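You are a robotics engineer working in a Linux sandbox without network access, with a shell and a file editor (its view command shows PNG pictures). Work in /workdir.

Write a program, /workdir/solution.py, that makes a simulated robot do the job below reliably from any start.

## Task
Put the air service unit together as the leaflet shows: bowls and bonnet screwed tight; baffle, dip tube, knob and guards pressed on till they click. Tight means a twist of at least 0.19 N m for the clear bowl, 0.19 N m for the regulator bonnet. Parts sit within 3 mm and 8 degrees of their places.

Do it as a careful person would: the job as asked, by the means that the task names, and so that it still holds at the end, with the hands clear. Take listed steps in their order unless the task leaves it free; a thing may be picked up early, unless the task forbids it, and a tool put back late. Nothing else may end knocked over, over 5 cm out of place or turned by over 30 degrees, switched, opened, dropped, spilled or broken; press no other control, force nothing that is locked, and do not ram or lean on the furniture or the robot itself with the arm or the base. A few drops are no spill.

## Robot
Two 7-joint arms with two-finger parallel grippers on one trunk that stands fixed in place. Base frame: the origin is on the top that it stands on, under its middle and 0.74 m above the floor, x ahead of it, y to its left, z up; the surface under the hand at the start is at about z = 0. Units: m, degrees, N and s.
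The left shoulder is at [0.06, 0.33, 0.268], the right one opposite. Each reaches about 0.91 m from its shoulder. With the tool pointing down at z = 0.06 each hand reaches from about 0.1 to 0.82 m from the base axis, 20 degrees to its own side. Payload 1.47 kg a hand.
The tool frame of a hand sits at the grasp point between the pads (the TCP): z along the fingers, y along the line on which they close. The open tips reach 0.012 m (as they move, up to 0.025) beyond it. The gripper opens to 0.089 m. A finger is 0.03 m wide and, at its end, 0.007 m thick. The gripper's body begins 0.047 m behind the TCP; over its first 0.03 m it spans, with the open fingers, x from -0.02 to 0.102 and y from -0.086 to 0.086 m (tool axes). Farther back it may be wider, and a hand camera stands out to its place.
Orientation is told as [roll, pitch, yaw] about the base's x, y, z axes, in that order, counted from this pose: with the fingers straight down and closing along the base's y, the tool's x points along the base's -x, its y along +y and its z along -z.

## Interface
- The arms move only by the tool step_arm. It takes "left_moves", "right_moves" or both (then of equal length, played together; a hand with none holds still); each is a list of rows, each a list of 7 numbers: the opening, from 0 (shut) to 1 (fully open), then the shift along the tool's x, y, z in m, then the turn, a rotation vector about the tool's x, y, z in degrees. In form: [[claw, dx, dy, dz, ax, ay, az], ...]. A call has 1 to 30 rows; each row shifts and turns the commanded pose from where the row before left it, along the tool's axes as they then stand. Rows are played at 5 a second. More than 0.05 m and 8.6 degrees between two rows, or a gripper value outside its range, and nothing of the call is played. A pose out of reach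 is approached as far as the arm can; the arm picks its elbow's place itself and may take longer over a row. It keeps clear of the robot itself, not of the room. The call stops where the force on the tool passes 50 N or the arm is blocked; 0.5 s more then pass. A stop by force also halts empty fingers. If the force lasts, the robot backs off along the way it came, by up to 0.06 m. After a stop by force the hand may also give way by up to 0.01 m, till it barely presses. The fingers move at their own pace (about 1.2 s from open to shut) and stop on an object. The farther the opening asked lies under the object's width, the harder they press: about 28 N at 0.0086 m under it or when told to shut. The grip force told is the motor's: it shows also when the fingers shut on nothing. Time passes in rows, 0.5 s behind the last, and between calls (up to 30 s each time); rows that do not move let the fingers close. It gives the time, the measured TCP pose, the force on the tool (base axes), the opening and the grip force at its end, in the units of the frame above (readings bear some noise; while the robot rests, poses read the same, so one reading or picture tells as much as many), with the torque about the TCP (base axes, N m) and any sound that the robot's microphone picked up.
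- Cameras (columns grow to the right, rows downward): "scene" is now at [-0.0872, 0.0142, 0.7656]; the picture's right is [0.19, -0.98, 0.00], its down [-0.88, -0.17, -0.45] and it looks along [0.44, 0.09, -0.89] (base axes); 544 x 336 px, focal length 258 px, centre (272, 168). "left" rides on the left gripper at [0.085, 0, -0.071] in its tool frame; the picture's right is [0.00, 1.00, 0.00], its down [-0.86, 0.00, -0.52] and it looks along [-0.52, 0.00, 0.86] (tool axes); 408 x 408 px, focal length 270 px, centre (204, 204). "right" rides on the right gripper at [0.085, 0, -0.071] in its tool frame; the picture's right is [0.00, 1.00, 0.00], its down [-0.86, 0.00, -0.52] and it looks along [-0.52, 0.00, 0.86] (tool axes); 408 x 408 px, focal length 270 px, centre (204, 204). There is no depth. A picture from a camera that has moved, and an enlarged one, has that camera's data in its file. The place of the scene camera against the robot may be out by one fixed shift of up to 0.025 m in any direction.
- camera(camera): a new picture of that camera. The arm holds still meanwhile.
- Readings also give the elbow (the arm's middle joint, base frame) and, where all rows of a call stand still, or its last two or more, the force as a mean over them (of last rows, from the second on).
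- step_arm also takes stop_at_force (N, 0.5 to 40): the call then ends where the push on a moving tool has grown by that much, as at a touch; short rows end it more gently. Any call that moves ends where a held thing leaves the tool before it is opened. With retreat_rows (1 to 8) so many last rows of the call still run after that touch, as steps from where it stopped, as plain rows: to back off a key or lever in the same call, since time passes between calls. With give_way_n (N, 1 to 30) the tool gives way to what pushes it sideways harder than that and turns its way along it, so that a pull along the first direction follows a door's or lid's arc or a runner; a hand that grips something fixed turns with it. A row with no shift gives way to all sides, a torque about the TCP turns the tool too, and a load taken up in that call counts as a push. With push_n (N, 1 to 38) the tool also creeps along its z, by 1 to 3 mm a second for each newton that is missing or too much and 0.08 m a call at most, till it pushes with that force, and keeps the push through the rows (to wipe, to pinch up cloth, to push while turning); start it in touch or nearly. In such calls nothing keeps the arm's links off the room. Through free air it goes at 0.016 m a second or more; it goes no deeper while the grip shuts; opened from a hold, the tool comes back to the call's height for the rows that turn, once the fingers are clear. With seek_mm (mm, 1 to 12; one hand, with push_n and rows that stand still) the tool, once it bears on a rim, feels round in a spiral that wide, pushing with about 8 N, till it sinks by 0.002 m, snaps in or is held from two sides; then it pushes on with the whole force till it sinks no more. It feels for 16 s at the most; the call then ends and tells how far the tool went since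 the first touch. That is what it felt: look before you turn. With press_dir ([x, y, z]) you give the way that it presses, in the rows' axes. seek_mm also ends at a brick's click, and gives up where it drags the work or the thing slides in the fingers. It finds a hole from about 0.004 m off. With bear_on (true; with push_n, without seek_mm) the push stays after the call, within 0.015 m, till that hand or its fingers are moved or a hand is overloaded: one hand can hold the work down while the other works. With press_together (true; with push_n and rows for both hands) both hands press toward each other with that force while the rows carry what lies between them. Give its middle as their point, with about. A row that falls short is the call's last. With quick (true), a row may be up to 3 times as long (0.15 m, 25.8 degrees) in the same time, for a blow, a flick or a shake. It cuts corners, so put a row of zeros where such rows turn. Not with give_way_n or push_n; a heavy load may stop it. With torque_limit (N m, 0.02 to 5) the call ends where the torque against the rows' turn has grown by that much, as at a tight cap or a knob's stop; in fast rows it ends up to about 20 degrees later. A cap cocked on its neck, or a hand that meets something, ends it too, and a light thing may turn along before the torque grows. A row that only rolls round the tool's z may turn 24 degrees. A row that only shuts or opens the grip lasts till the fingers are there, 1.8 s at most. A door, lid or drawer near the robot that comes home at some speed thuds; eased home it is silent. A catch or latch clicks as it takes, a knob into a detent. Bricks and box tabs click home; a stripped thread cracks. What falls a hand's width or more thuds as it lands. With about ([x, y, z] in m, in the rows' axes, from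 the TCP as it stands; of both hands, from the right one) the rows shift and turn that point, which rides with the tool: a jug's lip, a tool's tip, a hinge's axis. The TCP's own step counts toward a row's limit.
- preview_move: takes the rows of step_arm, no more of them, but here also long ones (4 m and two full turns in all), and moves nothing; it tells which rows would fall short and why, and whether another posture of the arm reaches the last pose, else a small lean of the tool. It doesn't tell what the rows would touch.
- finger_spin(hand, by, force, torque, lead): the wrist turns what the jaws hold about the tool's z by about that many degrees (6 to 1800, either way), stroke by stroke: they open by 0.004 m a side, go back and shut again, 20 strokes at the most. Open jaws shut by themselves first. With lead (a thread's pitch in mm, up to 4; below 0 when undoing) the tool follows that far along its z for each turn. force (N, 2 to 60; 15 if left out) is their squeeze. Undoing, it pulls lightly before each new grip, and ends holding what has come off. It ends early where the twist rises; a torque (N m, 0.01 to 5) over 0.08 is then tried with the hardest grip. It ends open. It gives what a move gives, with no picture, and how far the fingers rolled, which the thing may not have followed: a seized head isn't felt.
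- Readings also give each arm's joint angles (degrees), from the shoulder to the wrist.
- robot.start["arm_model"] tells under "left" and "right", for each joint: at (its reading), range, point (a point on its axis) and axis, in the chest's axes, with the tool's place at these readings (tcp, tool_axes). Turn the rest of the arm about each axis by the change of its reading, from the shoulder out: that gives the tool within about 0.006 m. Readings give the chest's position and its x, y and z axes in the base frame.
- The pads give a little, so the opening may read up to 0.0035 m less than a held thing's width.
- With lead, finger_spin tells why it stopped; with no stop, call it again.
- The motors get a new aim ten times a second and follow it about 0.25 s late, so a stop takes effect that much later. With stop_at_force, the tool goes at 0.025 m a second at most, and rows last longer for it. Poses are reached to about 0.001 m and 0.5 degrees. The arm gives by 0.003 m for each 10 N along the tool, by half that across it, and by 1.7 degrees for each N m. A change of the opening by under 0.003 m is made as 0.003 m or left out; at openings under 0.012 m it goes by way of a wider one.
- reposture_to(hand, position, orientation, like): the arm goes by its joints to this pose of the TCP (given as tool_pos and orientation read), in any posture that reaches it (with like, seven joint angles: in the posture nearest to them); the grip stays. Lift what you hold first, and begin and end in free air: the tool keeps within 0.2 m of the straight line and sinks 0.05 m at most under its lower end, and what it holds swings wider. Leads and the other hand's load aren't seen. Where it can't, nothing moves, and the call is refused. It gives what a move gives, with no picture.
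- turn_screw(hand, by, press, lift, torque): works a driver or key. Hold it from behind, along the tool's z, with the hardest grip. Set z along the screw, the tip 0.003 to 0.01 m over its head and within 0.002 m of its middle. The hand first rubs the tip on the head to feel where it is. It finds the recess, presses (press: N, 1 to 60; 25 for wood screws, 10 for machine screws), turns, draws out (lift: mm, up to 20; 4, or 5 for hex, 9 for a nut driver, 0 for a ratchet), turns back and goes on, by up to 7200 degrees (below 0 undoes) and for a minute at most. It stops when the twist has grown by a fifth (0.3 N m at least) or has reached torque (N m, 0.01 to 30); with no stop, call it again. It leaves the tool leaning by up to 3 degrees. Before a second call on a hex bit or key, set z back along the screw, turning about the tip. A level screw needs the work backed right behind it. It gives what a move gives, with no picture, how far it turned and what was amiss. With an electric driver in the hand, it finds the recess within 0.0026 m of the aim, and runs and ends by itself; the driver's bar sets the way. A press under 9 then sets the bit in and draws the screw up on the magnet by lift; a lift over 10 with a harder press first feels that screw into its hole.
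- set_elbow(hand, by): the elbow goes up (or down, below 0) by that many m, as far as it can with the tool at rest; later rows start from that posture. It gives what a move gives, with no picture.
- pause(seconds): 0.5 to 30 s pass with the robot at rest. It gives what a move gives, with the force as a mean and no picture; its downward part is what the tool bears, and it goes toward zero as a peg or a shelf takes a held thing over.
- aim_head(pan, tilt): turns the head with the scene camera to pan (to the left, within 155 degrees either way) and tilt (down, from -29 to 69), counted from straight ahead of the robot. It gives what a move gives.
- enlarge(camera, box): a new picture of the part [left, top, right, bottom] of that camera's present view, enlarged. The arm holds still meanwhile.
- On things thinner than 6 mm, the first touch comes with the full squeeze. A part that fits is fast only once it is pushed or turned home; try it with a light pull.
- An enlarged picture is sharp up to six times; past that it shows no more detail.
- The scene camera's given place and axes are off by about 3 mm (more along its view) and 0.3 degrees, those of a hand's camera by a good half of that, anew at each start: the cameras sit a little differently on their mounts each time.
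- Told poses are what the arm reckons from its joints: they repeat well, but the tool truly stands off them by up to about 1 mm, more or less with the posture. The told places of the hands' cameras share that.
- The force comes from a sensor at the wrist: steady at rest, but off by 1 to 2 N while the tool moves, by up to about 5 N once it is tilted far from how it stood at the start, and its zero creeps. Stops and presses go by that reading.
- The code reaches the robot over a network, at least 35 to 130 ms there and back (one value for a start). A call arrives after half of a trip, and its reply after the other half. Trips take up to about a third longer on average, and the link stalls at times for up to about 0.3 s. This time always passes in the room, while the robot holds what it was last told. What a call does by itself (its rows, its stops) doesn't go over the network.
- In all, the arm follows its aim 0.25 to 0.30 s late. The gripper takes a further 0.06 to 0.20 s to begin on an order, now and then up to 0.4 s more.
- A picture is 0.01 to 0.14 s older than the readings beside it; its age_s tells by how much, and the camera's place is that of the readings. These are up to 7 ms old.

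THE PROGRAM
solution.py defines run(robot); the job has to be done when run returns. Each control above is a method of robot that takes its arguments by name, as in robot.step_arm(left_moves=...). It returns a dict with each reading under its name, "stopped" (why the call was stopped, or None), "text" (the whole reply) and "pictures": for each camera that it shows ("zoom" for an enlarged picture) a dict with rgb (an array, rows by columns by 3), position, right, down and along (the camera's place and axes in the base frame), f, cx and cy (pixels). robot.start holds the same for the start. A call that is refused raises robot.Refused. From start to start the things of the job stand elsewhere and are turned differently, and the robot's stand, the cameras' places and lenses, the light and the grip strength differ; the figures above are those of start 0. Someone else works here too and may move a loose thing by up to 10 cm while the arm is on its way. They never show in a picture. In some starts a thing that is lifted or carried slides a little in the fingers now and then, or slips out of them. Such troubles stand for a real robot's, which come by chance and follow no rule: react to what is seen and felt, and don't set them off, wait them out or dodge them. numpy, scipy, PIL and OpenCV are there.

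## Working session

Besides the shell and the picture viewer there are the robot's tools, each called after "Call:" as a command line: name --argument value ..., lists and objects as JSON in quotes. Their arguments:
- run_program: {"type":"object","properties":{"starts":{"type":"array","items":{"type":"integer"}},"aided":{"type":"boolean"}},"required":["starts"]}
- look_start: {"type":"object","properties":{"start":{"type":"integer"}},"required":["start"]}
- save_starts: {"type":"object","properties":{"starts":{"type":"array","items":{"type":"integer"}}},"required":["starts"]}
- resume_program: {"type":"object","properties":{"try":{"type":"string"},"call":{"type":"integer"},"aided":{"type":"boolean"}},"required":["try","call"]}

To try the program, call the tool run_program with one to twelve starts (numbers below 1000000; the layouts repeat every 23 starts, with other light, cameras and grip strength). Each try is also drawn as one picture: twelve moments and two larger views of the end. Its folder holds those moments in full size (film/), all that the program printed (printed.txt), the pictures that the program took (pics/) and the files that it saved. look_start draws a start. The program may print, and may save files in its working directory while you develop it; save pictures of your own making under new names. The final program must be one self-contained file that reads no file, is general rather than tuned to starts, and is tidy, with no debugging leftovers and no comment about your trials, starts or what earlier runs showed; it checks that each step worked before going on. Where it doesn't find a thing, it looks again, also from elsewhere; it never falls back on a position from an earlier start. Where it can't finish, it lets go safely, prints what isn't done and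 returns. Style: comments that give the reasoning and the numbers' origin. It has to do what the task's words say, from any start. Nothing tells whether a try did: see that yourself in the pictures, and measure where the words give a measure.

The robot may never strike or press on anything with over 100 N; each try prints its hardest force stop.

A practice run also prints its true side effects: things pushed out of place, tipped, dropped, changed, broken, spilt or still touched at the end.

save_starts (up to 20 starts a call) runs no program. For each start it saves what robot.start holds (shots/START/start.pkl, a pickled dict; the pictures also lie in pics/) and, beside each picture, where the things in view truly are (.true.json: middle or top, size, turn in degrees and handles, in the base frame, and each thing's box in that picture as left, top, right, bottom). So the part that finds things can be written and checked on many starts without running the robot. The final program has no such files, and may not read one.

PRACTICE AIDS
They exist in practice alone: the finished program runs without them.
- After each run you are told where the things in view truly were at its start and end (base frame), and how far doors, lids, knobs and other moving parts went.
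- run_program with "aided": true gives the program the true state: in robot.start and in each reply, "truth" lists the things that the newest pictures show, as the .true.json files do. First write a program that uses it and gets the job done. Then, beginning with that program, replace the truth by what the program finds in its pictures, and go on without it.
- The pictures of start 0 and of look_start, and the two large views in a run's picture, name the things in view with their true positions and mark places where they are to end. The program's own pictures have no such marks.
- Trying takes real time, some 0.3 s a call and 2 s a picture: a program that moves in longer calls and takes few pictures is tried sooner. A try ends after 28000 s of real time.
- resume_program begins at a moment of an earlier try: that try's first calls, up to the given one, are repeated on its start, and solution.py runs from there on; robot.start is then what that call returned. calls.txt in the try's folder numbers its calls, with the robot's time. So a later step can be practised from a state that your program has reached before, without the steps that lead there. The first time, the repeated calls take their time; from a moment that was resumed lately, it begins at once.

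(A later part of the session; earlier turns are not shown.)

```bash
cd /workdir && cat src/55_seeing.py src/65_bench.py
```

```text
# ---------------------------------------------------------------- telling the parts apart

def grown(mask, pixels):
    size = 2 * max(1, round(pixels)) + 1
    return cv2.dilate(mask.astype(np.uint8), cv2.getStructuringElement(cv2.MORPH_ELLIPSE, (size, size))) > 0


def open_mat(picture, hand):
    """The pixels in which bare mat would show, were it not for the loose parts."""
    room, (width, height) = hand.room, picture.size
    pixels = np.stack(np.meshgrid(np.arange(width), np.arange(height)), -1) + 0.5
    ground = room.local(picture.ground(pixels))[..., :2]
    on_mat = ((ground > room.mat[0] + 0.015) & (ground < room.mat[1] - 0.015)).all(-1)
    clouds = [solid.points() for solid in room.fixed_solids() + hand.robot_solids()]
    for centre, radius in zip(*(np.concatenate(both) for both in zip(hand.body(), hand.other.body()))):
        if norm(centre - picture.eye) > radius + 0.03:
            clouds.append(centre + 1.1 * radius * circle(centre - picture.eye, 12))
    clouds += hand.in_the_way() + hand.other.in_the_way()
    return on_mat & ~grown(picture.patch(clouds), 0.003 / picture.grain(flat(picture.eye)))


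def unclipped(picture, free):
    """The picture with its blue put back where bright light has run it into the top of its range:
    the pixels just under the top show how much blue goes with the mat's green."""
    red, green, blue = cv2.split(picture.smooth)
    bright = free & (blue > 215) & (blue < 248)
    if bright.sum() > 200:
        blue = np.where(blue < 248, blue, np.maximum(blue, green * np.median(blue[bright] / (green[bright] + 1e-3))))
    return cv2.merge([red, green, blue])


def off_colour(picture, free):
    """The pixels whose hue is not the mat's, holes filled. Shadows keep the hue, and even a clear
    bowl greys it by 0.08; light and lens shade it slowly, which a quadratic takes up."""
    hue = np.log(unclipped(picture, free) + 12) @ [[-1, -1], [0, 2], [1, -1]]
    v, u = np.mgrid[-1:1:free.shape[0] * 1j, -1:1:free.shape[1] * 1j]
    terms = np.stack([1 + 0 * u, u, v, u * u, u * v, v * v], -1)
    if free.sum() < 500:
        return np.zeros_like(free)
    off = np.linalg.norm(hue - np.median(hue[free], 0), axis=2)
    for _ in range(3):
        mat = free & (off <= max(0.03, np.percentile(off[free], 55)))
        known = terms[mat][::7]
        fit = np.linalg.solve(known.T @ known + np.diag([0, 1, 1, 9, 9, 9]), known.T @ hue[mat][::7])
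        off = np.linalg.norm(hue - terms @ fit, axis=2)
    return binary_fill_holes(free & (off > 0.025 + 2 * np.median(off[mat])))


def colour_masks(picture, mat):
    """The pixels that are red, warm (orange to yellow), green, blue, or dark beside the mat. The
    mat's pale blue shows the camera's colour cast; the rest of how it varies comes from the light."""
    colours = unclipped(picture, mat)
    seen = np.median(colours[mat], 0) + 1
    balanced = colours * (np.float32([0.86, 1, 1.08]) * seen[1] / seen) ** 0.7
    hue, saturation, value = cv2.split(cv2.cvtColor(balanced, cv2.COLOR_RGB2HSV))
    tint = np.digitize(hue, [12, 75, 175, 290]) % 4
    tinted = (saturation > np.where(tint == 3, 0.46, 0.22)) & (value > 45)
    masks = {name: tinted & (tint == k) for k, name in enumerate(("red", "warm", "green", "blue"))}
    return masks | dict(dark=~tinted & (value < 0.55 * np.median(value[mat])))


def overlap(picture, blob, free, shape, base, axis, above):
    """How well a part in this pose covers the blob and nothing else; also its silhouette."""
    silhouette = picture.silhouette(shape, base, axis, above)
    shown = silhouette & free
    if shown.sum() < 0.5 * silhouette.sum():
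        return 0.0, shown
    return (shown & blob).sum() / max((shown | blob).sum(), 1), shown


def best_poses(picture, blob, free, shape, tilt, above):
    """The pose at this tilt in which the shape covers the blob best, and the best that points
    the other way: overlap, base, axis."""
    small = picture.shrunk(3)
    blob, free = blob[1::3, 1::3], free[1::3, 1::3]
    middle, along = np.argwhere(blob).mean(0)[::-1] + 0.5, (above + shape.height) / 2

    def pose(yaw):
        axis = turn(Z, yaw) @ turn(Y, tilt) @ Z
        level = shape.lift(axis) + axis[2] * along
        base = small.ground(middle, level) - axis * along
        for _ in range(2):
            _, shown = overlap(small, blob, free, shape, base, axis, above)
            if shown.any():
                base = base + small.ground(middle, level) - small.ground(np.argwhere(shown).mean(0)[::-1] + 0.5, level)
        return overlap(small, blob, free, shape, base, axis, above)[0], base, axis

    if tilt % 180 == 0:
        return [pose(0)]
    yaws = sorted(range(0, 360, 15), key=lambda yaw: -pose(yaw)[0])
    other = next(yaw for yaw in yaws if 100 < abs(yaw - yaws[0]) < 260)
    return [max((pose(yaw + off) for off in (-7, -3.5, 0, 3.5, 7)), key=lambda found: found[0]) for yaw in (yaws[0], other)]


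def on_table(axis):
    """The ways in which a resting part's pose can be out."""
    return shifts([X, Y], 0.004) + (turns([Z], 6) if abs(axis[2]) < 0.99 else [])


def wrong_end(picture, shape, base, axis):
    """Whether the end that a cap turns to the camera belies this pose: its top has no edges on it,
    and its hollow foot has. The bar for an edge is set by the grain of the picture."""
    top = np.dot(picture.eye - base, axis) > shape.height / 2
    middle = base + top * shape.height * axis
    if angle(picture.eye - middle, axis if top else -axis) > 68:
        return False
    xx, _, yy = picture.slopes
    face = picture.patch([middle + 0.8 * shape.radius * circle(axis, 24)])
    return face.any() and top == (((xx + yy)[face] > max(9, 16 * np.median(xx + yy))).mean() > 0.03)


def coil_share(picture, shape, base, axis):
    """How much of the contrast on a spring's near side lies across the coils that it has in this
    pose: 0.85 or more in the true one, 0.5 by chance."""
    outward = circle(axis, 36)
    outward = outward[outward @ (picture.eye - base) > 0]
    points = base + np.linspace(0.1, 0.9, 30)[:, None, None] * shape.height * axis + 0.85 * shape.radius * outward
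    at, normals = picture.normals(points.reshape(-1, 3), np.tile(np.cross(axis, outward), (30, 1)))
    (u, v), (nx, ny) = np.clip(at, 0, picture.size - 1).astype(int).T, normals.T
    xx, xy, yy = (slope[v, u] for slope in picture.slopes)
    return (xx * nx * nx + 2 * xy * nx * ny + yy * ny * ny).sum() / (xx + yy + 1e-6).sum()


def recognise(picture, blob, free, mat, kinds, screens):
    """The kinds and resting poses that could explain a blob, best first: (merit, kind, base, axis).
    An outline often fits more than one pose, so those that parts are put out in get a lead."""
    colours = colour_masks(picture, mat)
    shares, warm = {name: mask[blob].mean() for name, mask in colours.items()}, colours["warm"] & blob
    between_coils = 0.003 / picture.grain(picture.ground(np.argwhere(blob).mean(0)[::-1]))
    filled = {"coil": ~grown(~grown(blob, between_coils), between_coils)}
    poses = [(*pose, kind, tilt, above) for kind in kinds if kind.likeness(shares) > 0.2 for tilt in kind.rests
             for above in {0, 0 if tilt else kind.clear}
             for pose in best_poses(picture, filled.get(kind.make, blob), free, kind.shape, tilt, above)[:2 - kind.reversible]]
    merits = []
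    for cover, base, axis, kind, tilt, above in sorted(poses, key=lambda pose: -pose[0])[:8]:
        if cover > 0.5:
            base, axis = search_shape(picture, kind.shape, base, axis, 0.003)   # a tinted shadow can swell the blob
            base, axis, share = fit_shape([picture], kind.shape, base, axis, on_table(axis), screens, widths=(10, 7, 5, 3, 2))
            cover = overlap(picture, filled.get(kind.make, blob), free, kind.shape, base, axis, above)[0]
            merit = (2 * cover + share + kind.likeness(shares)) / 4
            if kind.make == "coil":
                merit -= 2 * max(0, 0.85 - coil_share(picture, kind.shape, base, axis))
            elif tilt and kind.shape.height < 0.05:
                merit -= 0.06
            if kind.brass:
                # Seen end on, a bowl's outline is the same either way round, but its drain shows.
                brass = grown(picture.silhouette(kind.shape, base, axis, kind.brass), 0.004 / picture.grain(base))
                merit -= 0.15 * (1 - min(1, (warm & brass).sum() * picture.grain(base) ** 2 / 25e-6))
            if kind.make == "cap" and wrong_end(picture, kind.shape, base, axis):
                merit -= 0.15
            merits.append((merit, kind, base, axis))
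    return sorted(merits, key=lambda merit: -merit[0])


def close_up(hand, middle, radius):
    return hand.look(middle + radius * circle(middle - hand.view().eye, 8))


def in_sight(hand, part, base, axis):
    """Whether nothing stands between the hand's camera and a part."""
    return hand.view().visible(spaced(base, base + axis * part.shape.height, 3), hand.room.solids(part)).all()


def measure(hand, part):
    """A resting part's pose by an enlarged picture, or None if its outline isn't within 6 mm."""
    picture = close_up(hand, part.middle(), 0.012 + 0.55 * part.shape.diagonal)
    base, axis = search_shape(picture, part.shape, part.base, part.axis, 0.006)
    screens = hand.fingers() + hand.room.solids(part)
    base, axis, share = fit_shape([picture], part.shape, base, axis, on_table(axis), screens, widths=(8, 6, 4, 3, 2))
    log("measure", part.kind.name, (base - part.base) * 1000, angle(axis, part.axis), share, base * 1000)
    return (base, axis) if share > 0.4 else None


def in_view(picture, part, free):
    """Whether most of the part shows, and not at so flat an angle that it merges with others."""
    silhouette = part.silhouette(picture)
    return (picture.inside(picture.pixels(part.shape.surface(part.base, part.axis))).all()
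            and (silhouette & free).sum() > 0.6 * silhouette.sum() and angle(picture.eye - part.middle(), Z) < 55)


def seems_in_place(picture, part, marks, free):
    """Whether the part's outline is filled and has mat round it."""
    grain, silhouette = picture.grain(part.middle()), part.silhouette(picture)
    shown = part.silhouette(picture, part.kind.clear if part.axis[2] > 0.99 else 0) & free
    slack = 0.003 / grain + 1
    halo = grown(silhouette, slack + 0.004 / grain) & ~grown(silhouette, slack) & free
    return marks[shown].sum() >= 0.6 * shown.sum() and marks[halo].sum() <= 0.35 * halo.sum()


def blobs(mask):
    count, labels = cv2.connectedComponents(mask.astype(np.uint8))
    return [labels == k for k in range(1, count)]


def known_patch(picture, parts):
    mask = np.zeros(picture.size[::-1], bool)
    for part in parts:
        mask |= grown(part.silhouette(picture), 0.003 / picture.grain(part.middle()) + 1)
    return mask


def look_round(hand):
    """Bring the places of the loose parts up to date with what this hand's camera shows, and tell
    whether any has changed."""
    room, picture = hand.room, hand.look()
    free = open_mat(picture, hand)
    marks = off_colour(picture, free)
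    places, seen = [part.base for part in room.parts], [part for part in room.loose() if in_view(picture, part, free)]
    for part in seen:
        if not seems_in_place(picture, part, marks, free) and measure(hand, part) is None:
            log("not in place", part.kind.name, part.base)
            part.lose()
    for blob in blobs(marks & ~known_patch(picture, room.loose())):
        spots = picture.ground(np.argwhere(blob)[:, ::-1] + 0.5, 0.01)
        centre = spots.mean(0)
        radius = np.linalg.norm(spots - centre, axis=1).max()
        # It may be a part that is missing or, near the hand, one that was moved here from out of sight.
        candidates = [part for part in room.parts if part.base is None]
        if norm(flat(centre - hand.pose[0])) < 0.12:
            candidates += [part for part in room.loose() if part not in seen and norm(part.middle() - centre) < 0.14]
        # The smallest part covers 170 square mm.
        if candidates and blob.sum() * picture.grain(centre) ** 2 > 60e-6 and radius < 0.1:
            for _, kind, base, axis in identify(hand, centre, radius, 0.72)[:1]:
                for part in [part for part in candidates if part.kind is kind][:1]:
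                    part.base, part.axis = base, axis
    return any(part.base is not place for part, place in zip(room.parts, places))


def identify(hand, centre, radius, least, skip=None):
    """Take a closer look at a blob: what it could be, if anything fits with the least merit."""
    picture = close_up(hand, centre, 0.012 + 1.4 * radius)
    free = open_mat(picture, hand)
    marks = off_colour(picture, free)
    mat = free & ~marks
    free &= ~known_patch(picture, hand.room.loose(skip))
    near = picture.patch([centre + radius * circle(Z, 12)])
    blob = max(blobs(marks & free), key=lambda blob: (blob & near).sum(), default=None)
    if blob is not None and blob.sum() > 200 and mat.any() and picture.inside(np.argwhere(blob)[:, ::-1], 1).all():
        kinds = list(dict.fromkeys(part.kind for part in hand.room.parts))
        guesses = recognise(picture, blob, free, mat, kinds, hand.fingers())
        # A piece of a big part can pass for a small one, so a blob that is cut off has to fit better.
        cut = 1 - free[grown(blob, 2) & ~blob].mean()
        log("identify" if skip is None else "second look", centre, radius, cut, *[x for m, k, b, a in guesses[:1] for x in (m, k.name, b, a)])
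        keep_blob(picture, blob, free, mat, hand)
        if guesses and guesses[0][0] > least + 0.4 * cut:
            return guesses
    return []


def second_look(hand, part):
    """Whether a picture from close by agrees on what a part is and which way it points; it takes
    a clearly better fit to overrule what was known."""
    guesses = identify(hand, part.middle(), part.shape.diagonal / 2, 0.8, part)
    for merit, kind, _, axis in guesses:
        off = angle(axis, part.axis)
        if kind is part.kind and (off < 30 or kind.reversible and off > 150) and merit > guesses[0][0] - 0.03:
            return True
    for _, kind, base, axis in guesses[:1]:
        part.lose()
        if kind is part.kind:
            part.base, part.axis = base, axis
    return not guesses


class GripMarks:
    """The edges that a held part shows across the hand camera's picture. Light and background
    change as it is carried, but the edges keep their pixels unless it moves in the fingers."""

    def __init__(self, hand):
        kind, (base, axis) = hand.part.kind, hand.held()
        middle = base + axis * kind.shape.height / 2
        self.box = hand.view().box_round(middle + (0.012 + 0.55 * kind.shape.diagonal) * circle(middle - hand.view().eye, 8))
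        picture = hand.look(box=self.box)
        self.grain = picture.grain(middle)
        # Through a clear part the background shows, so only its brass counts.
        mask = grown(picture.silhouette(kind.shape, base, axis, kind.brass if kind.clear else 0), 3)
        between = np.abs(np.arange(picture.size[0]) - picture.pixels(middle)[0]) < 0.4 * hand.gap / self.grain
        mask &= between | ~picture.patch([finger.points() for finger in hand.fingers()])
        xx, xy, yy = picture.slopes
        slots = np.round(np.arctan2(2 * xy, xx - yy) * 6 / np.pi).astype(int) % 12
        crest = (yy > 9) & (yy >= np.roll(yy, 1, 0)) & (yy > np.roll(yy, -1, 0))
        self.rows, self.columns = np.nonzero(mask & crest & (np.abs(slots - 6) <= 3))
        self.slots = slots[self.rows, self.columns]
        self.full = self.found(picture, np.zeros(1, int))[0]
        keep(picture, hand.part, hand)

    def found(self, picture, shifts_down):
        rows = np.clip(self.rows + shifts_down[:, None], 0, picture.size[1] - 1)
        return np.array(picture.edge_maps)[self.slots, rows, self.columns].sum(1)

    def moved(self, hand):
        """Whether most of the edges are gone, or are found better 1.5 to 8 mm up or down."""
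        picture, reach = hand.look(box=self.box), int(0.008 / self.grain)
        offsets = np.arange(-reach, reach + 1)
        found, away = self.found(picture, offsets) / max(self.full, 1), np.abs(offsets) * self.grain
        here, elsewhere = found[away < 0.5 * MM + self.grain / 2].max(), found[away > 1.5 * MM].max()
        log("in hand", hand.part.kind.name, len(self.rows), here, elsewhere, offsets[found.argmax()] * self.grain * 1000, hand.gap * 1000, true_in_hand(hand))
        keep(picture, hand.part, hand)
        return len(self.rows) > 30 and here < max(0.4, elsewhere - 0.08)


class Bench:
    """The robot at its bench: finds the unit, sets the cameras right and parks the hands."""

    def __init__(self, robot):
        self.link = Link(robot)
        self.hands = left, right = Hand(self.link, "left"), Hand(self.link, "right")
        left.other, right.other = right, left
        self.room = None

    def find_unit(self):
        picture = Picture(self.link.reply["pictures"]["scene"])
        for pan, tilt in ((None, None), (0, 60), (25, 55), (-25, 55)):
            if pan is not None:
                self.link.call("aim_head", pan=pan, tilt=tilt)
                picture = self.link.picture("scene")
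            match, origin, axes = guess_unit(picture)
            room = Room(origin, axes)
            box = picture.box_round(room.box((-0.06, -0.175, 0), (0.06, 0.175, 0.08)).points())
            room.origin, room.axes, share = fit_unit(room, self.link.picture("scene", box=box), 0.02)
            *room.leaflet, contrast = fit_leaflet(room, picture)
            log("unit", match, room.origin, axes[0], share, room.leaflet[0], room.leaflet[1][0], contrast)
            if match > 0.5 and share > 0.45 and contrast > 0.15:
                room.origin = flat(room.origin)   # a height found here is the head camera's own error
                self.room = self.hands[0].room = self.hands[1].room = room
                return
        raise Trouble("the unit and its leaflet are not to be seen")

    def park(self, hand):
        """Hold the hand high at its own end of the bench, looking down on it."""
        if hand.parked is None:
            side = -hand.chain.mirror
            y = np.clip(self.room.origin[1] + side * 0.36, -0.5, 0.5)
            spots = [(x, y - side * inward, 0.40) for inward in (0, 0.05, 0.1) for x in (0.36, 0.44)]
            hand.go(np.array(spots), [leaning(0, 0)] * len(spots), costs=0.15 * np.arange(len(spots)))
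            # The upper arm bulges to one side of the shoulder. With the hand farther out it stands
            # upright, and the first and third joints can turn that bulge any way.
            aside = hand.options([hand.aim[0] + [0.12, 0, 0.06]], [hand.aim[1]], swings=(-150, -100, -50, 50, 100, 150))
            hand.parked, hand.stows = hand.posture, [hand.posture] + [posture for _, _, posture in aside]
        elif np.abs(hand.posture - hand.parked).max() > 4:
            hand.travel(hand.parked)

    def calibrate(self, hand):
        """Sight the stations from all sides and from several heights. The sides are counted from
        the arm's bearing, which keeps the last joint off its ends."""
        room, bearing = self.room, unit(flat(self.room.origin - hand.chain.points[0]))
        self.park(hand.other)
        for _ in range(2):
            sightings = []
            for above, yaw, height in (("regulator", 135, 0.25), ("filter", 90, 0.18), ("oiler", 45, 0.15),
                                       ("regulator", -45, 0.16), ("filter", -90, 0.22), ("oiler", -135, 0.18)):
                facings = [frame(-Z, turn(Z, yaw * hand.chain.mirror + off) @ bearing) for off in (0, 25, -25)]
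                try:
                    hand.go([room.station(above) + height * Z] * 3, facings, costs=(0, 0.5, 0.5), swings=(0, -25, 25))
                except NoWay:
                    continue
                self.link.call("pause", seconds=0.5)   # the arm settles by some tenths of a millimetre
                if not sightings:
                    origin, room.axes, _ = fit_unit(room, hand.look(room.unit_solids()[0].points()), 0.035)
                    room.origin = flat(origin)
                for name in STATION_Y:
                    round_rim = room.rim_centre(name) + 0.028 * circle(Z, 12)
                    if hand.view().visible(round_rim, hand.fingers()).all():
                        picture = hand.look(round_rim)
                        sightings.append((name, picture, sight_station(room, name, picture)))
            sightings = [sighting for sighting in sightings if sighting[2] is not None]
            if len(sightings) >= 6:
                hand.fix, worst = adjust_camera(room, sightings)
                log("calibrate", hand.side, len(sightings), hand.fix[:3] * 1000, np.degrees(hand.fix[3:]), room.origin * 1000, room.axes[0], worst * 1000)
                if worst < 2 * MM:
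                    hand.stations = {name: room.station(name) for name in STATION_Y}
                    return
        raise Trouble(f"the {hand.side} camera can't make out the unit")
```

```bash
cd /workdir && cat src/30_edges.py src/40_room.py src/60_setup.py; cat dev/log.py dev/e15.py
```

```text
# ---------------------------------------------------------------- pictures and edges

class View:
    """A camera's place and lens; `fix` is its mounting error (shift, turn) in its own axes."""

    def __init__(self, eye, axes, f, middle, size, fix):
        self.told_eye, self.told_axes, self.f = np.array(eye, float), np.array(axes, float), f
        self.middle, self.size = np.array(middle, float), np.array(size)
        self.mount(fix)

    def mount(self, fix):
        self.eye = self.told_eye + self.told_axes @ fix[:3]
        self.axes = self.told_axes @ Rotation.from_rotvec(fix[3:]).as_matrix()

    def shrunk(self, times):
        return View(self.eye, self.axes, self.f / times, self.middle / times, (self.size + times // 2) // times, np.zeros(6))

    def depth(self, points):
        return (points - self.eye) @ self.axes[:, 2]

    def pixels(self, points):
        d = (points - self.eye) @ self.axes
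        return self.middle + self.f * d[..., :2] / np.maximum(d[..., 2:], 1e-3)

    def ground(self, pixels, z=0.0):
        """Where the rays through these pixels meet the level z."""
        d = (np.asarray(pixels, float) - self.middle) / self.f
        rays = np.concatenate([d, np.ones_like(d[..., :1])], -1) @ self.axes.T
        return self.eye + rays * (z - self.eye[2]) / np.minimum(rays[..., 2:], -1e-3)

    def grain(self, point):
        """The size of a pixel at that point, in m."""
        return max(float(self.depth(point)), 0.02) / self.f

    def inside(self, pixels, border=0):
        return ((pixels > border) & (pixels < self.size - border)).all(-1)

    def normals(self, points, tangents):
        at = self.pixels(points)
        along = self.pixels(points + 1e-4 * tangents) - at
        along /= np.linalg.norm(along, axis=1, keepdims=True) + 1e-12
        return at, along[:, ::-1] * [1, -1]

    def visible(self, points, screens):
        """Which points lie in the picture with none of the solids in front of them."""
        seen = self.inside(self.pixels(points), 4) & (self.depth(points) > 0.02)
        if screens and len(points):
            rays = self.eye - points
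            rays /= np.linalg.norm(rays, axis=1, keepdims=True)
            way = points[:, None] + rays[:, None] * np.linspace(0.04, 0.37, 44)[:, None] ** 2
            seen &= distance_to(screens, way, 0.002).min(1) > 0
        return seen

    def patch(self, clouds):
        """The pixels that the hulls of these clouds of points cover."""
        mask = np.zeros(self.size[::-1], np.uint8)
        for cloud in clouds:
            cloud = cloud[self.depth(cloud) > 0.02]
            if len(cloud):
                corners = np.clip(self.pixels(cloud) - 0.5, -2e4, 2e4) * 8
                cv2.fillConvexPoly(mask, cv2.convexHull(corners.round().astype(np.int32)), 1, shift=3)
        return mask > 0

    def silhouette(self, shape, base, axis, above=0.0):
        rings = shape.surface(base, axis, 20)[shape.h[1:-1] >= above]
        return self.patch(np.concatenate([rings[:-1], rings[1:]], 1))

    def box_round(self, points):
        """The smallest enlargement box that shows these points; past six times it gains nothing."""
        at = np.clip(self.pixels(points.reshape(-1, 3)), 0, self.size)
        half = self.size * np.clip(((at.max(0) - at.min(0)) / self.size).max(), 1 / 6, 0.98) / 2
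        centre = np.clip((at.max(0) + at.min(0)) / 2, half, self.size - half)
        return [int(round(c)) for c in (*(centre - half), *(centre + half))]


class Picture(View):
    def __init__(self, told):
        super().__init__(told["position"], np.array([told["right"], told["down"], told["along"]]).T,
                         told["f"], (told["cx"], told["cy"]), told["rgb"].shape[1::-1], np.zeros(6))
        self.rgb = told["rgb"]
        self.smooth = cv2.GaussianBlur(self.rgb.astype(np.float32), (0, 0), 0.8)

    def colours(self, pixels):
        at = np.asarray(pixels - 0.5, np.float32).reshape(len(pixels), -1, 2)
        found = cv2.remap(self.smooth, at, None, cv2.INTER_LINEAR, borderMode=cv2.BORDER_REPLICATE)
        return found.reshape(*pixels.shape[:-1], 3)

    def edges(self, at, normals, width):
        """Offset along each normal to the likeliest edge within `width` pixels, and its contrast."""
        t = np.arange(-width - 1, width + 1.01, 0.5)
        line = at[:, None] + t[:, None] * normals[:, None]
        sideways = (normals[:, ::-1] * [1, -1])[:, None]
        seen = sum(self.colours(line + k * sideways) for k in (-1.5, 0, 1.5)) / 3
        slope = np.linalg.norm(seen[:, 2:] - seen[:, :-2], axis=2)
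        t = t[2:-2]
        left, mid, right = slope[:, :-2], slope[:, 1:-1], slope[:, 2:]
        # Past some contrast an edge is simply there, and the nearer one wins over a brighter one.
        merit = (mid >= left) * (mid > right) * mid / (mid + 6) * np.exp(-(t / width) ** 2)
        best = (np.arange(len(at)), merit.argmax(1))
        bend = np.minimum(left[best] - 2 * mid[best] + right[best], -1e-6)
        offset = t[best[1]] + np.clip(0.25 * (left[best] - right[best]) / bend, -0.25, 0.25)
        return offset, mid[best] * (merit[best] > 0)

    @cached_property
    def slopes(self):
        """The products of the slopes to the right and downward, summed over the colours."""
        gx, gy = (cv2.Sobel(self.smooth, cv2.CV_32F, *d, scale=1 / 8) for d in ((1, 0), (0, 1)))
        return (gx * gx).sum(2), (gx * gy).sum(2), (gy * gy).sum(2)

    @cached_property
    def edge_maps(self):
        """How much of an edge there is at each pixel, for twelve directions of its normal."""
        xx, xy, yy = self.slopes
        across = [np.sqrt(np.maximum(xx * math.cos(a) ** 2 + xy * math.sin(2 * a) + yy * math.sin(a) ** 2, 0))
                  for a in np.arange(12) * np.pi / 12]
        maps = [np.maximum(across[k] - across[k - 6], 0) for k in range(12)]
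        return [cv2.GaussianBlur(cv2.dilate(m / (m + 4), np.ones((3, 3))), (0, 0), 1.2) for m in maps]

    def best_shift(self, points, tangents, reach):
        """The shift in pixels, up to `reach`, that lays these edges best on the picture's."""
        at, normals = self.normals(points, tangents)
        keep = self.inside(at, 2)
        slots = np.round(np.arctan2(normals[:, 1], normals[:, 0]) * 12 / np.pi).astype(int) % 12
        padded = [np.pad(m, reach, constant_values=0.1) for m in self.edge_maps]
        votes = np.zeros((2 * reach + 1,) * 2, np.float32)
        for (u, v), k in zip(at[keep].astype(int), slots[keep]):
            votes += padded[k][v:v + 2 * reach + 1, u:u + 2 * reach + 1]
        v, u = np.unravel_index(votes.argmax(), votes.shape)
        return np.array([u - reach, v - reach]), votes[v, u] / max(len(at), 1)


def shifts(directions, sigma):
    return [(np.concatenate([d, np.zeros(3)]), sigma) for d in directions]


def turns(directions, degrees):
    return [(np.concatenate([np.zeros(3), d]), math.radians(degrees)) for d in directions]


def fit_edges(pictures, model, pivot, freedoms, widths=(6, 4, 3, 2, 2)):
    """Move a rigid model onto the pictures' edges.

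    model(picture, shift, rotation) gives its visible edge points and tangents after it was
    turned about `pivot` and shifted; `freedoms` are the motions allowed, each with how far it is
    likely to go. Returns the shift, the rotation and the share of the edges that were found.
    """
    twists = np.array([twist * sigma for twist, sigma in freedoms])
    amount, share = np.zeros(len(twists)), 0.0
    for width in widths:
        motion = amount @ twists
        normal, pull, hits = np.eye(len(twists)), -amount, []
        for picture in pictures:
            points, tangents = model(picture, motion[:3], Rotation.from_rotvec(motion[3:]).as_matrix())
            if len(points) < 8:
                continue
            at, normals = picture.normals(points, tangents)
            offset, contrast = picture.edges(at, normals, width)
            arms = points - pivot - motion[:3]
            slopes = np.stack([((picture.pixels(points + 1e-3 * (t[:3] + np.cross(t[3:], arms))) - at)
                                * normals).sum(1) / 1e-3 for t in twists], 1)
            weight = contrast / (contrast + 6) / (1 + (2.5 * offset / width) ** 2) ** 2
            normal += slopes.T @ (weight[:, None] * slopes)
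            pull = pull + slopes.T @ (weight * offset)
            hits.append((contrast > 3) & (np.abs(offset) < 1.5))
        amount = amount + np.linalg.solve(normal, pull)
        share = float(np.concatenate(hits).mean()) if hits else 0.0
    motion = amount @ twists
    return motion[:3], Rotation.from_rotvec(motion[3:]).as_matrix(), share


def fit_shape(pictures, shape, base, axis, freedoms, screens=(), **how):
    """The pose near (base, axis) at which a turned shape fits the pictures, and how well."""
    pivot = base + axis * shape.height / 2

    def model(picture, shift, rotation):
        points, tangents = shape.outline(pivot + shift + rotation @ (base - pivot), rotation @ axis,
                                         picture.eye, 3 * picture.grain(pivot))
        seen = picture.visible(points, screens)
        return points[seen], tangents[seen]

    shift, rotation, share = fit_edges(pictures, model, pivot, freedoms, **how)
    return pivot + shift + rotation @ (base - pivot), rotation @ axis, share


def search_shape(picture, shape, base, axis, reach):
    """Slide (and turn) a shape over the level it rests on to where its outline fits best."""
    pivot, tries = base + axis * shape.height / 2, []
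    for yaw in (0,) if abs(axis[2]) > 0.99 else (0, -4, 4):
        turned = turn(Z, yaw) @ axis
        edges = shape.outline(pivot - turned * shape.height / 2, turned, picture.eye, 4 * picture.grain(pivot))
        shift, merit = picture.best_shift(*edges, int(reach / picture.grain(pivot)))
        tries.append((merit, picture.ground(picture.pixels(pivot) + shift, pivot[2]), turned))
    _, pivot, axis = max(tries, key=lambda t: t[0])
    return pivot - axis * shape.height / 2, axis


# ---------------------------------------------------------------- the bench

# The unit's stations lie on a row 88.5 mm apart; each is a turned boss on a block 56 mm high.
STATION_Y = dict(filter=0.0885, regulator=0.0, oiler=-0.0885)
STATION_SHAPES = dict(
    filter=Shape((18.3, 56), (18.3, 65.5), (17.8, 66), (4, 66), (4, 118), (2.7, 119.5)),
    regulator=Shape((25, 56), (25, 72), (20.8, 72), (20.8, 81.3), (20.1, 82)),
    oiler=Shape((18.3, 56), (18.3, 65.5), (17.8, 66), (3, 66), (3, 79.3), (1.8, 80.5)))
# The bright faces that mark the stations in a picture: their height and the radii of their rims.
RIMS = dict(filter=(0.066, [0.0177]), oiler=(0.066, [0.0177]), regulator=(0.082, [0.01975, 0.00925]))
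BLOCK_TOP = 0.056
PLATE = np.array([0.040, 0.151, 0.006])
LEAFLET_LEAN, LEAFLET_HALF_WIDTH, LEAFLET_LENGTH = 26.0, 0.21, 0.296
TABLE = Box((-2, -2, -1), (2, 2, 0))
# The robot's own mast: its foot, the bracket on it and the pole that leans back.
MAST = [Rod((0, 0, 0), (0, 0, 0.092), 0.048), Box((-0.115, -0.028, 0.088), (0.071, 0.028, 0.115)),
        Rod((-0.01, 0, 0.11), (-0.2, 0, 0.72), 0.024), Box((-0.22, -0.07, 0.69), (-0.04, 0.07, 0.86))]


class Room:
    """The unit, the bench round it and the parts on it. The unit's axes have their origin under
    the regulator, x toward the leaflet and y toward the filter."""

    def __init__(self, origin, axes):
        self.origin, self.axes, self.parts = origin, axes, []
        self.leaflet = None   # the middle of its lower edge and its turn, in the unit's axes
        self.mat = np.array([[-0.43, -0.6], [0.39, 0.6]])   # walls stand on its far and left edges

    def place(self, points):
        return self.origin + np.asarray(points, float) @ self.axes.T

    def local(self, points):
        return (points - self.origin) @ self.axes

    def station(self, name):
        return self.place([0, STATION_Y[name], 0])

    def box(self, low, high):
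        return Box(low, high, self.origin, self.axes)

    def unit_solids(self):
        solids = [self.box(PLATE * [-1, -1, 0], PLATE), self.box((-0.031, -0.122, 0), (0.031, 0.122, 0.056)),
                  self.box((-0.011, -0.140, 0), (0.011, 0.140, 0.042)),       # air ports
                  self.box((-0.047, -0.015, 0.010), (0, 0.015, 0.042))]       # gauge
        for name, shape in STATION_SHAPES.items():
            solids += shape.solids(self.station(name), Z)
        return solids

    def fixed_solids(self):
        """The unit with what has been fitted to it, and the leaflet with its prop."""
        edge, axes = self.place(self.leaflet[0]), self.axes @ self.leaflet[1]
        half = LEAFLET_HALF_WIDTH + 0.006   # its place is known to a pixel or two of the head's picture
        solids = self.unit_solids() + [Box((-0.006, -half, 0), (0.08, half, LEAFLET_LENGTH), edge, axes @ turn(Y, LEAFLET_LEAN)),
                                       Box((0.05, -half, 0), (0.22, half, 0.1), edge, axes)]
        return solids + [solid for part in self.parts if part.fitted for solid in part.solids()]

    def loose(self, skip=None):
        """The parts that are known to lie on the mat."""
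        return [part for part in self.parts if part is not skip and part.base is not None and not (part.hand or part.fitted)]

    def at_hand(self, kind):
        return [part for part in self.loose() if part.kind is kind]

    def solids(self, skip=None):
        """All that an arm must keep off, the table's top aside."""
        (_, right), (back, left) = self.mat
        return self.fixed_solids() + [solid for part in self.loose(skip) for solid in part.solids()] + [
            self.box((back, -2, -1), (2, 2, 2)), self.box((-2, left, -1), (2, 2, 2)),
            # The next bench, with someone else's small parts and leaflet on it.
            self.box((-0.4, -2, 0), (back, right - 0.03, 0.08)), self.box((0.08, -2, 0), (back, right - 0.1, 0.33))]

    def rim_centre(self, name):
        return self.station(name) + RIMS[name][0] * Z

    def rim_edges(self, name, pitch):
        """Points and tangents of a station's bright rims."""
        spokes = np.vstack([radius * circle(Z, max(16, int(2 * np.pi * radius / pitch))) for radius in RIMS[name][1]])
        return self.rim_centre(name) + spokes, np.cross(Z, spokes) / np.linalg.norm(spokes, axis=1, keepdims=True)


def polygon_edges(corners, pitch):
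    """Points and tangents along a chain of corners."""
    points, tangents = [], []
    for a, b in zip(corners[:-1], corners[1:]):
        points.append(spaced(a, b, max(3, int(norm(b - a) / pitch)))[1:-1])
        tangents.append(np.tile(unit(b - a), (len(points[-1]), 1)))
    return np.vstack(points), np.vstack(tangents)


# ---------------------------------------------------------------- finding the unit

def guess_unit(picture):
    """Lay the picture flat on the level of the unit's top and match that top (three pale blocks
    with bright bosses, dark joints between them). Returns the match, the origin and the axes."""
    pitch = 0.002
    points = np.stack(np.broadcast_arrays(np.arange(0.05, 0.75, pitch)[:, None], np.arange(-0.6, 0.6, pitch), BLOCK_TOP), -1)
    grey = np.log(picture.colours(picture.pixels(points)).mean(2) + 20)
    offsets = np.stack(np.broadcast_arrays(np.arange(-45, 46)[:, None], np.arange(-70, 71), 0), -1) * pitch
    matches = []
    for yaw in range(-32, 33, 4):
        x, y, _ = np.abs(offsets @ turn(Z, yaw)).transpose(2, 0, 1)
        pattern = np.where((y > 0.034) & (y < 0.055), -1.5, 0.0)
        pattern[np.hypot(x, np.minimum(y, np.abs(y - STATION_Y["filter"]))) < 0.015] = 0.3
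        mask = ((x < 0.024) & (y < 0.118)).astype(np.float32)
        match = cv2.matchTemplate(grey, pattern.astype(np.float32), cv2.TM_CCOEFF_NORMED, mask=mask)
        match[~np.isfinite(match) | (match > 1)] = 0
        row, column = np.unravel_index(match.argmax(), match.shape)
        matches.append((match[row, column], flat(points[row + 45, column + 70]), turn(Z, yaw)))
    return max(matches, key=lambda match: match[0])


def fit_unit(room, picture, reach):
    """Where the picture puts the unit, within `reach` of the room's idea: origin, axes, share of edges."""
    top = room.rim_centre("regulator")
    pitch = 3 * picture.grain(top)
    plate = polygon_edges(room.place(PLATE * [[1, 1, 1], [1, -1, 1], [-1, -1, 1], [-1, 1, 1], [1, 1, 1]]), 2 * pitch)
    edges = np.vstack([np.hstack(plate)[picture.visible(plate[0], room.unit_solids()[1:])]]
                      + [np.hstack(room.rim_edges(name, pitch)) for name in STATION_Y])
    edges = edges[picture.visible(edges[:, :3], [])]
    tries = []
    for yaw in (-3, -1.5, 0, 1.5, 3):
        turned = turn(Z, yaw)
        arms, tangents = (edges[:, :3] - top) @ turned.T, edges[:, 3:] @ turned.T
        shift, merit = picture.best_shift(top + arms, tangents, int(reach / picture.grain(top)))
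        tries.append((merit, picture.ground(picture.pixels(top) + shift, top[2]), turned, arms, tangents))
    _, found, turned, arms, tangents = max(tries, key=lambda t: t[0])
    freedoms = shifts([X, Y], 0.005) + shifts([unit(top - picture.eye)], 0.01) + turns([Z], 2)
    shift, rotation, share = fit_edges([picture], lambda _, s, r: (found + s + arms @ r.T, tangents @ r.T),
                                       found, freedoms, widths=(8, 6, 4, 3, 2, 2))
    return found + shift + room.origin - top, rotation @ turned @ room.axes, share


def fit_leaflet(room, picture):
    """Where the leaflet stands, in the unit's axes: the middle of its lower edge, its turn, and how
    much paler than the blue mat it is there, just inside that edge and the foot of its sides."""
    def border(margin):
        half = LEAFLET_HALF_WIDTH + margin
        sides = [spaced((0, y, 0.01), (0, y, 0.1), 10) for y in (-half, half)]
        return np.vstack([spaced((0, -0.2, -margin), (0, 0.2, -margin), 20), *sides]) @ turn(Y, LEAFLET_LEAN).T

    places, tries = np.mgrid[0.1:0.25:0.003, -0.2:0.2:0.003, 0:1].reshape(3, -1).T, []
    for yaw in np.arange(-12, 13, 1.5):
        inside, outside = (np.log(picture.colours(picture.pixels(room.place(places[:, None] + border(margin) @ turn(Z, yaw).T))) + 12)
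                           for margin in (-0.004, 0.004))
        paler = np.minimum(inside - outside, 0.5)[..., 0].mean(1)
        tries.append((places[paler.argmax()], turn(Z, yaw), paler.max()))
    return max(tries, key=lambda t: t[2])


def sight_station(room, name, picture):
    """The pixel at which the middle of a station's rim shows, or None."""
    centre = room.rim_centre(name)
    points, tangents = room.rim_edges(name, 3 * picture.grain(centre))
    shift, _ = picture.best_shift(points, tangents, int(0.008 / picture.grain(centre)))
    start = picture.ground(picture.pixels(centre) + shift, centre[2]) - centre
    shift, _, share = fit_edges([picture], lambda _, s, r: (points + start + s, tangents), centre,
                                shifts([X, Y, Z], 0.005), widths=(8, 6, 4, 3, 2))
    return picture.pixels(centre + start + shift) if share > 0.5 else None


def adjust_camera(room, sightings):
    """Find together a hand camera's mounting error and the unit's place, from sightings of the
    stations. The priors are the told accuracy (2 mm, 0.2 degrees) and a table at z = 0."""
    sigma = np.array([0.002] * 3 + [math.radians(0.2)] * 3 + [0.03, 0.03, 0.0007, 3])
    origin, axes = flat(room.origin), room.axes

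    def misses(state):
        fix, shift, (yaw,) = np.split(state * sigma, [6, 9])
        room.origin, room.axes = origin + shift, turn(Z, yaw) @ axes
        found = []
        for name, picture, pixel in sightings:
            picture.mount(fix)
            centre = room.rim_centre(name)
            found += list((picture.pixels(centre) - pixel) * picture.grain(centre) / (0.25 * MM))
        return np.concatenate([found, state])

    state = least_squares(misses, np.zeros(10)).x
    return (state * sigma)[:6], np.abs(misses(state)[:-10]).max() * 0.25 * MM


import pickle, time
def _fmt(a):
    if isinstance(a, (np.ndarray, list, tuple)):
        try: return str(np.round(np.array(a, float), 4 if np.abs(np.array(a, float)).max() < 1.01 else 2).tolist())
        except Exception: return str(a)
    if isinstance(a, (float, np.floating)): return '%.4f' % a
    return str(a)
_CALLS = [0]
def log(*a):
    with open('log.txt', 'a') as f: _print('#%d' % _CALLS[0], ' '.join(_fmt(x) for x in a), file=f)
_call = Link.call
def _counted(self, control, **k):
    _CALLS[0] += 1
    try: r = _call(self, control, **k)
    except Trouble as t:
        _CALLS[0] -= 1; log('REFUSED', t, _fmt(k.get('position')), _fmt(k.get('orientation')), _fmt(k.get('like'))); raise
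    ex = [l for l in r['text'].split('\n') if not l.startswith(('left_', 'right_', 'chest', 'head', 'clock', 'left joints allow', 'right joints allow')) and 'cx and cy' not in l]
    if control not in ('camera', 'enlarge') and (ex or r['stopped']):
        s = k.get('hand') or ('left' if 'left_moves' in k else 'right')
        log('   ~', control, r['clock'], r[s + '_tool_pos'], 'F', r[s + '_force'], 'gap', r[s + '_finger_gap'], (r['stopped'] or '').replace('the force on the tool changed by as much as was asked','FORCE').replace('the commanded pose now','cmd').replace('; cmd lies on the row\'s line, as far along as the tool got','').replace('stopped in row','row')[:230], [e[:330] for e in ex if e != r['stopped']])
    return r
Link.call = _counted
_LINK = [None]
_init = Link.__init__
def _init2(self, robot):
    _init(self, robot); _LINK[0] = self
Link.__init__ = _init2
def truth(part):
    tr = _LINK[0].reply.get('truth')
    if tr:
        for t in (tr['things'] if isinstance(tr, dict) else tr):
            if np.linalg.norm(np.array(t['centre'][:2]) - part.base[:2]) < 0.03 and part.kind.name.split()[-1] in t['name']: log('   TRUE', t['name'], np.array(t['centre']) * 1000, np.array(t['foot_top_z']) * 1000, t['tilt'], t['yaw'])
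def keep(picture, part, hand):
    from PIL import Image
    Image.fromarray(picture.rgb).save('k%03d.jpg' % _CALLS[0], quality=92)
def save_state(f):
    if not hasattr(f, 'room') or f.room is None: return
    pickle.dump(dict(origin=f.room.origin, axes=f.room.axes, leaflet=f.room.leaflet, hands=[dict(fix=h.fix, stations=h.stations, parked=h.parked, aim=h.aim, stows=h.stows, pick=h.pick and dict(lean=h.pick.lean, lean_down=h.pick.lean_down), opening=h.opening, camera=h.camera, lens=(h.lens.f, h.lens.middle, h.lens.size), chain=h.chain.__dict__) for h in f.hands],
        parts=[dict(kind=p.kind.name, base=p.base, axis=p.axis, fitted=p.fitted, slid=p.slid, marks=p.marks and p.marks.__dict__, hand=p.hand and p.hand.side, grip=p.grip and p.grip.__dict__) for p in f.room.parts]), open('state%03d.pkl' % _CALLS[0], 'wb'))
def load_state(robot, path, start):
    first = pickle.load(open('/workdir/shots/%d/start.pkl' % start, 'rb')); s = pickle.load(open('/workdir/runs/' + path + '.pkl', 'rb'))
    now = robot.start
    class R: start = first
    f = Fitter(R); f.link.robot = robot; f.link.reply = {**first, **now}
    _CALLS[0] = int(path.split('state')[-1])
    f.room = Room(s['origin'], s['axes']); f.room.leaflet = s.get('leaflet', (np.array([0.17, 0.02, 0]), np.eye(3))); f.planner = Planner(f.room, f.hands)
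    for h, d in zip(f.hands, s['hands']):
        h.room, h.fix, h.stations, h.parked, h.aim, h.opening = f.room, d['fix'], d['stations'], d['parked'], d['aim'], d['opening']
    for h, d in zip(f.hands, s['hands']):
        h.stows = d.get('stows'); h.pick = Pick.__new__(Pick); h.pick.__dict__.update(d.get('pick') or dict(lean=0, lean_down=d.get('lean_down')))
    K = {k.name: k for k in globals().values() if isinstance(k, Kind)}
    for d in s['parts']:
        p = Part(K[d['kind']]); p.base, p.axis, p.fitted, p.slid = d['base'], d['axis'], d['fitted'], d.get('slid', False)
        if d.get('marks'): p.marks = GripMarks.__new__(GripMarks); p.marks.__dict__ = d['marks']
        if d['hand']: p.hand = f.hands[d['hand'] == 'right']; p.hand.part = p; p.grip = Grip(**d['grip'])
        f.room.parts.append(p)
    return f
def show(r):
    log('TEXT', [l for l in r['text'].split('\n') if not l.startswith(('left_', 'right_', 'chest', 'head', 'left joints allow', 'right joints allow'))], [k for k in r if not k.startswith(('left_', 'right_'))])
def true_in_hand(hand):
    tr = _LINK[0].reply.get('truth'); part = hand.part
    if not tr: return ''
    pos, ax = hand.pose; mid = pos + ax @ (part.grip.base + part.grip.axis * part.shape.height / 2)
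    ts = [t for t in (tr['things'] if isinstance(tr, dict) else tr) if _isa(t, part.kind) and norm(np.array(t['centre']) - mid) < 0.04]
    if not ts: return 'TRUE?'
    t = min(ts, key=lambda t: norm(np.array(t['centre']) - mid))
    return 'TRUE %s tilt %s/%.0f' % (_fmt(((np.array(t['centre']) - mid) @ ax * 1000).round(1) + 0.0), t['tilt'], angle(ax @ part.grip.axis, Z))
def keep_blob(picture, blob, free, mat, hand):
    pickle.dump(dict(told=dict(position=picture.eye, right=picture.axes[:, 0], down=picture.axes[:, 1], along=picture.axes[:, 2], f=picture.f, cx=picture.middle[0], cy=picture.middle[1], rgb=picture.rgb),
        blob=np.packbits(blob), free=np.packbits(free), mat=np.packbits(mat), boxes=[s.__dict__ for s in hand.fingers()], truth=_LINK[0].reply.get('truth')), open('b%03d.pkl' % _CALLS[0], 'wb'))
def _things():
    tr = _LINK[0].reply.get('truth')
    return [] if not tr else tr['things'] if isinstance(tr, dict) else tr
def _isa(t, kind): return TRUE_NAMES.get(t['name']) == kind.name
TRUE_NAMES={'swirl ring':'swirl ring','filter element':'filter element','filter baffle':'baffle','dip tube':'dip tube','poppet spring':'poppet spring','brass poppet':'poppet','regulator diaphragm':'diaphragm','main spring':'main spring','spring button':'spring button','regulator bonnet':'bonnet','regulator knob':'knob','clear bowl':'bowl','bowl guard':'guard'}
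def true_at(step, seat):
    return ' '.join('TRUE %s z%s tilt %s' % (_fmt((np.array(t['centre'][:2]) - seat[:2]) * 1000 + 1e-9), _fmt(np.array(t['foot_top_z']) * 1000), t['tilt']) for t in _things() if _isa(t, step.kind) and norm(np.array(t['centre'][:2]) - seat[:2]) < 0.04)
def keep_seat(picture, step, seat, hand):
    pickle.dump(dict(told=dict(position=picture.eye, right=picture.axes[:, 0], down=picture.axes[:, 1], along=picture.axes[:, 2], f=picture.f, cx=picture.middle[0], cy=picture.middle[1], rgb=picture.rgb),
        step=STEPS.index(step), seat=seat, boxes=[s.__dict__ for s in hand.fingers()], true=true_at(step, seat)), open('s%03d.pkl' % _CALLS[0], 'wb'))
_print = print
def print(*a, **k):
    if not _CALLS[0]: return _print(*a, **k)
    log('!!', *a); _print('#%d' % _CALLS[0], *a, flush=True)
def steps(f, which):
    for s in which: f.complete(s)
    for h in f.hands: f.park(h)
_run = run
def run(robot):
    try: _run(robot)
    except Exception as e:
        import traceback; log(traceback.format_exc()); print('ENDED BY', repr(e))
def which_start(robot):
    for n in range(20):
        s = pickle.load(open('/workdir/shots/%d/start.pkl' % n, 'rb'))
        if norm(np.array(s['right_tool_pos']) - robot.start['right_tool_pos']) + norm(np.array(s['left_tool_pos']) - robot.start['left_tool_pos']) < 0.001: return n
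def lay(f, kind, by):
    for attempt in range(4):
        try:
            f.survey(kind); part = f.room.at_hand(kind)[0]; now = round(angle(part.axis, Z)); picks = []
            for lean in LEANS:
                for sense in (1, -1):
                    down = lean - sense * by
                    for grip in find_grips(kind, lean + sense * now, (lean, down), False) if -50 < down < 80 else []:
                        for p in f.planner.picks(part, part.base, part.axis, grip, lean, False): p.lean_down = down; picks.append(p)
            if not picks: print('LAY no pick', kind.name, now, by); return
            p = cheapest(picks)[0]; log('LAY', kind.name, now, by, p.lean, p.lean_down); f.take(p)
            on = f.planner.onward; f.planner.onward = lambda *a: [p]
            try:
                while p.hand.part: f.put_down(p.hand)
            finally: del f.planner.onward
            if part.base is not None: part.lose()
            f.survey(kind); print('LAID', kind.name, round(angle(part.axis, Z)), [t['tilt'] for t in _things() if _isa(t, kind)]); return
        except Trouble as t:
            print('lay:', t); f.take_stock(); f.withdraw()
def topple(robot, jobs):
    f = Fitter(robot); f.set_up([s.kind for s in STEPS])
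    for kind, *bys in jobs:
        for by in bys: lay(f, kind, by)
        for attempt in range(6):
            save_state(f)
            try:
                h = f.fetch(kind); print('FETCHED', kind.name, true_in_hand(h)); f.withdraw(); break
            except Trouble as t: print(kind.name, t); f.take_stock()
_full = run
def run(robot):
    n = which_start(robot)
    jobs = {2: [(POPPET_SPRING, 60), (RING, 78), (DIAPHRAGM, 85, 42)], 6: [(POPPET_SPRING, 60), (BUTTON, 70), (POPPET_SPRING, 60)]}
    if n not in jobs: return _full(robot)
    try: topple(robot, jobs[n])
    except Exception as e:
        import traceback; log(traceback.format_exc()); print('ENDED BY', repr(e))
```

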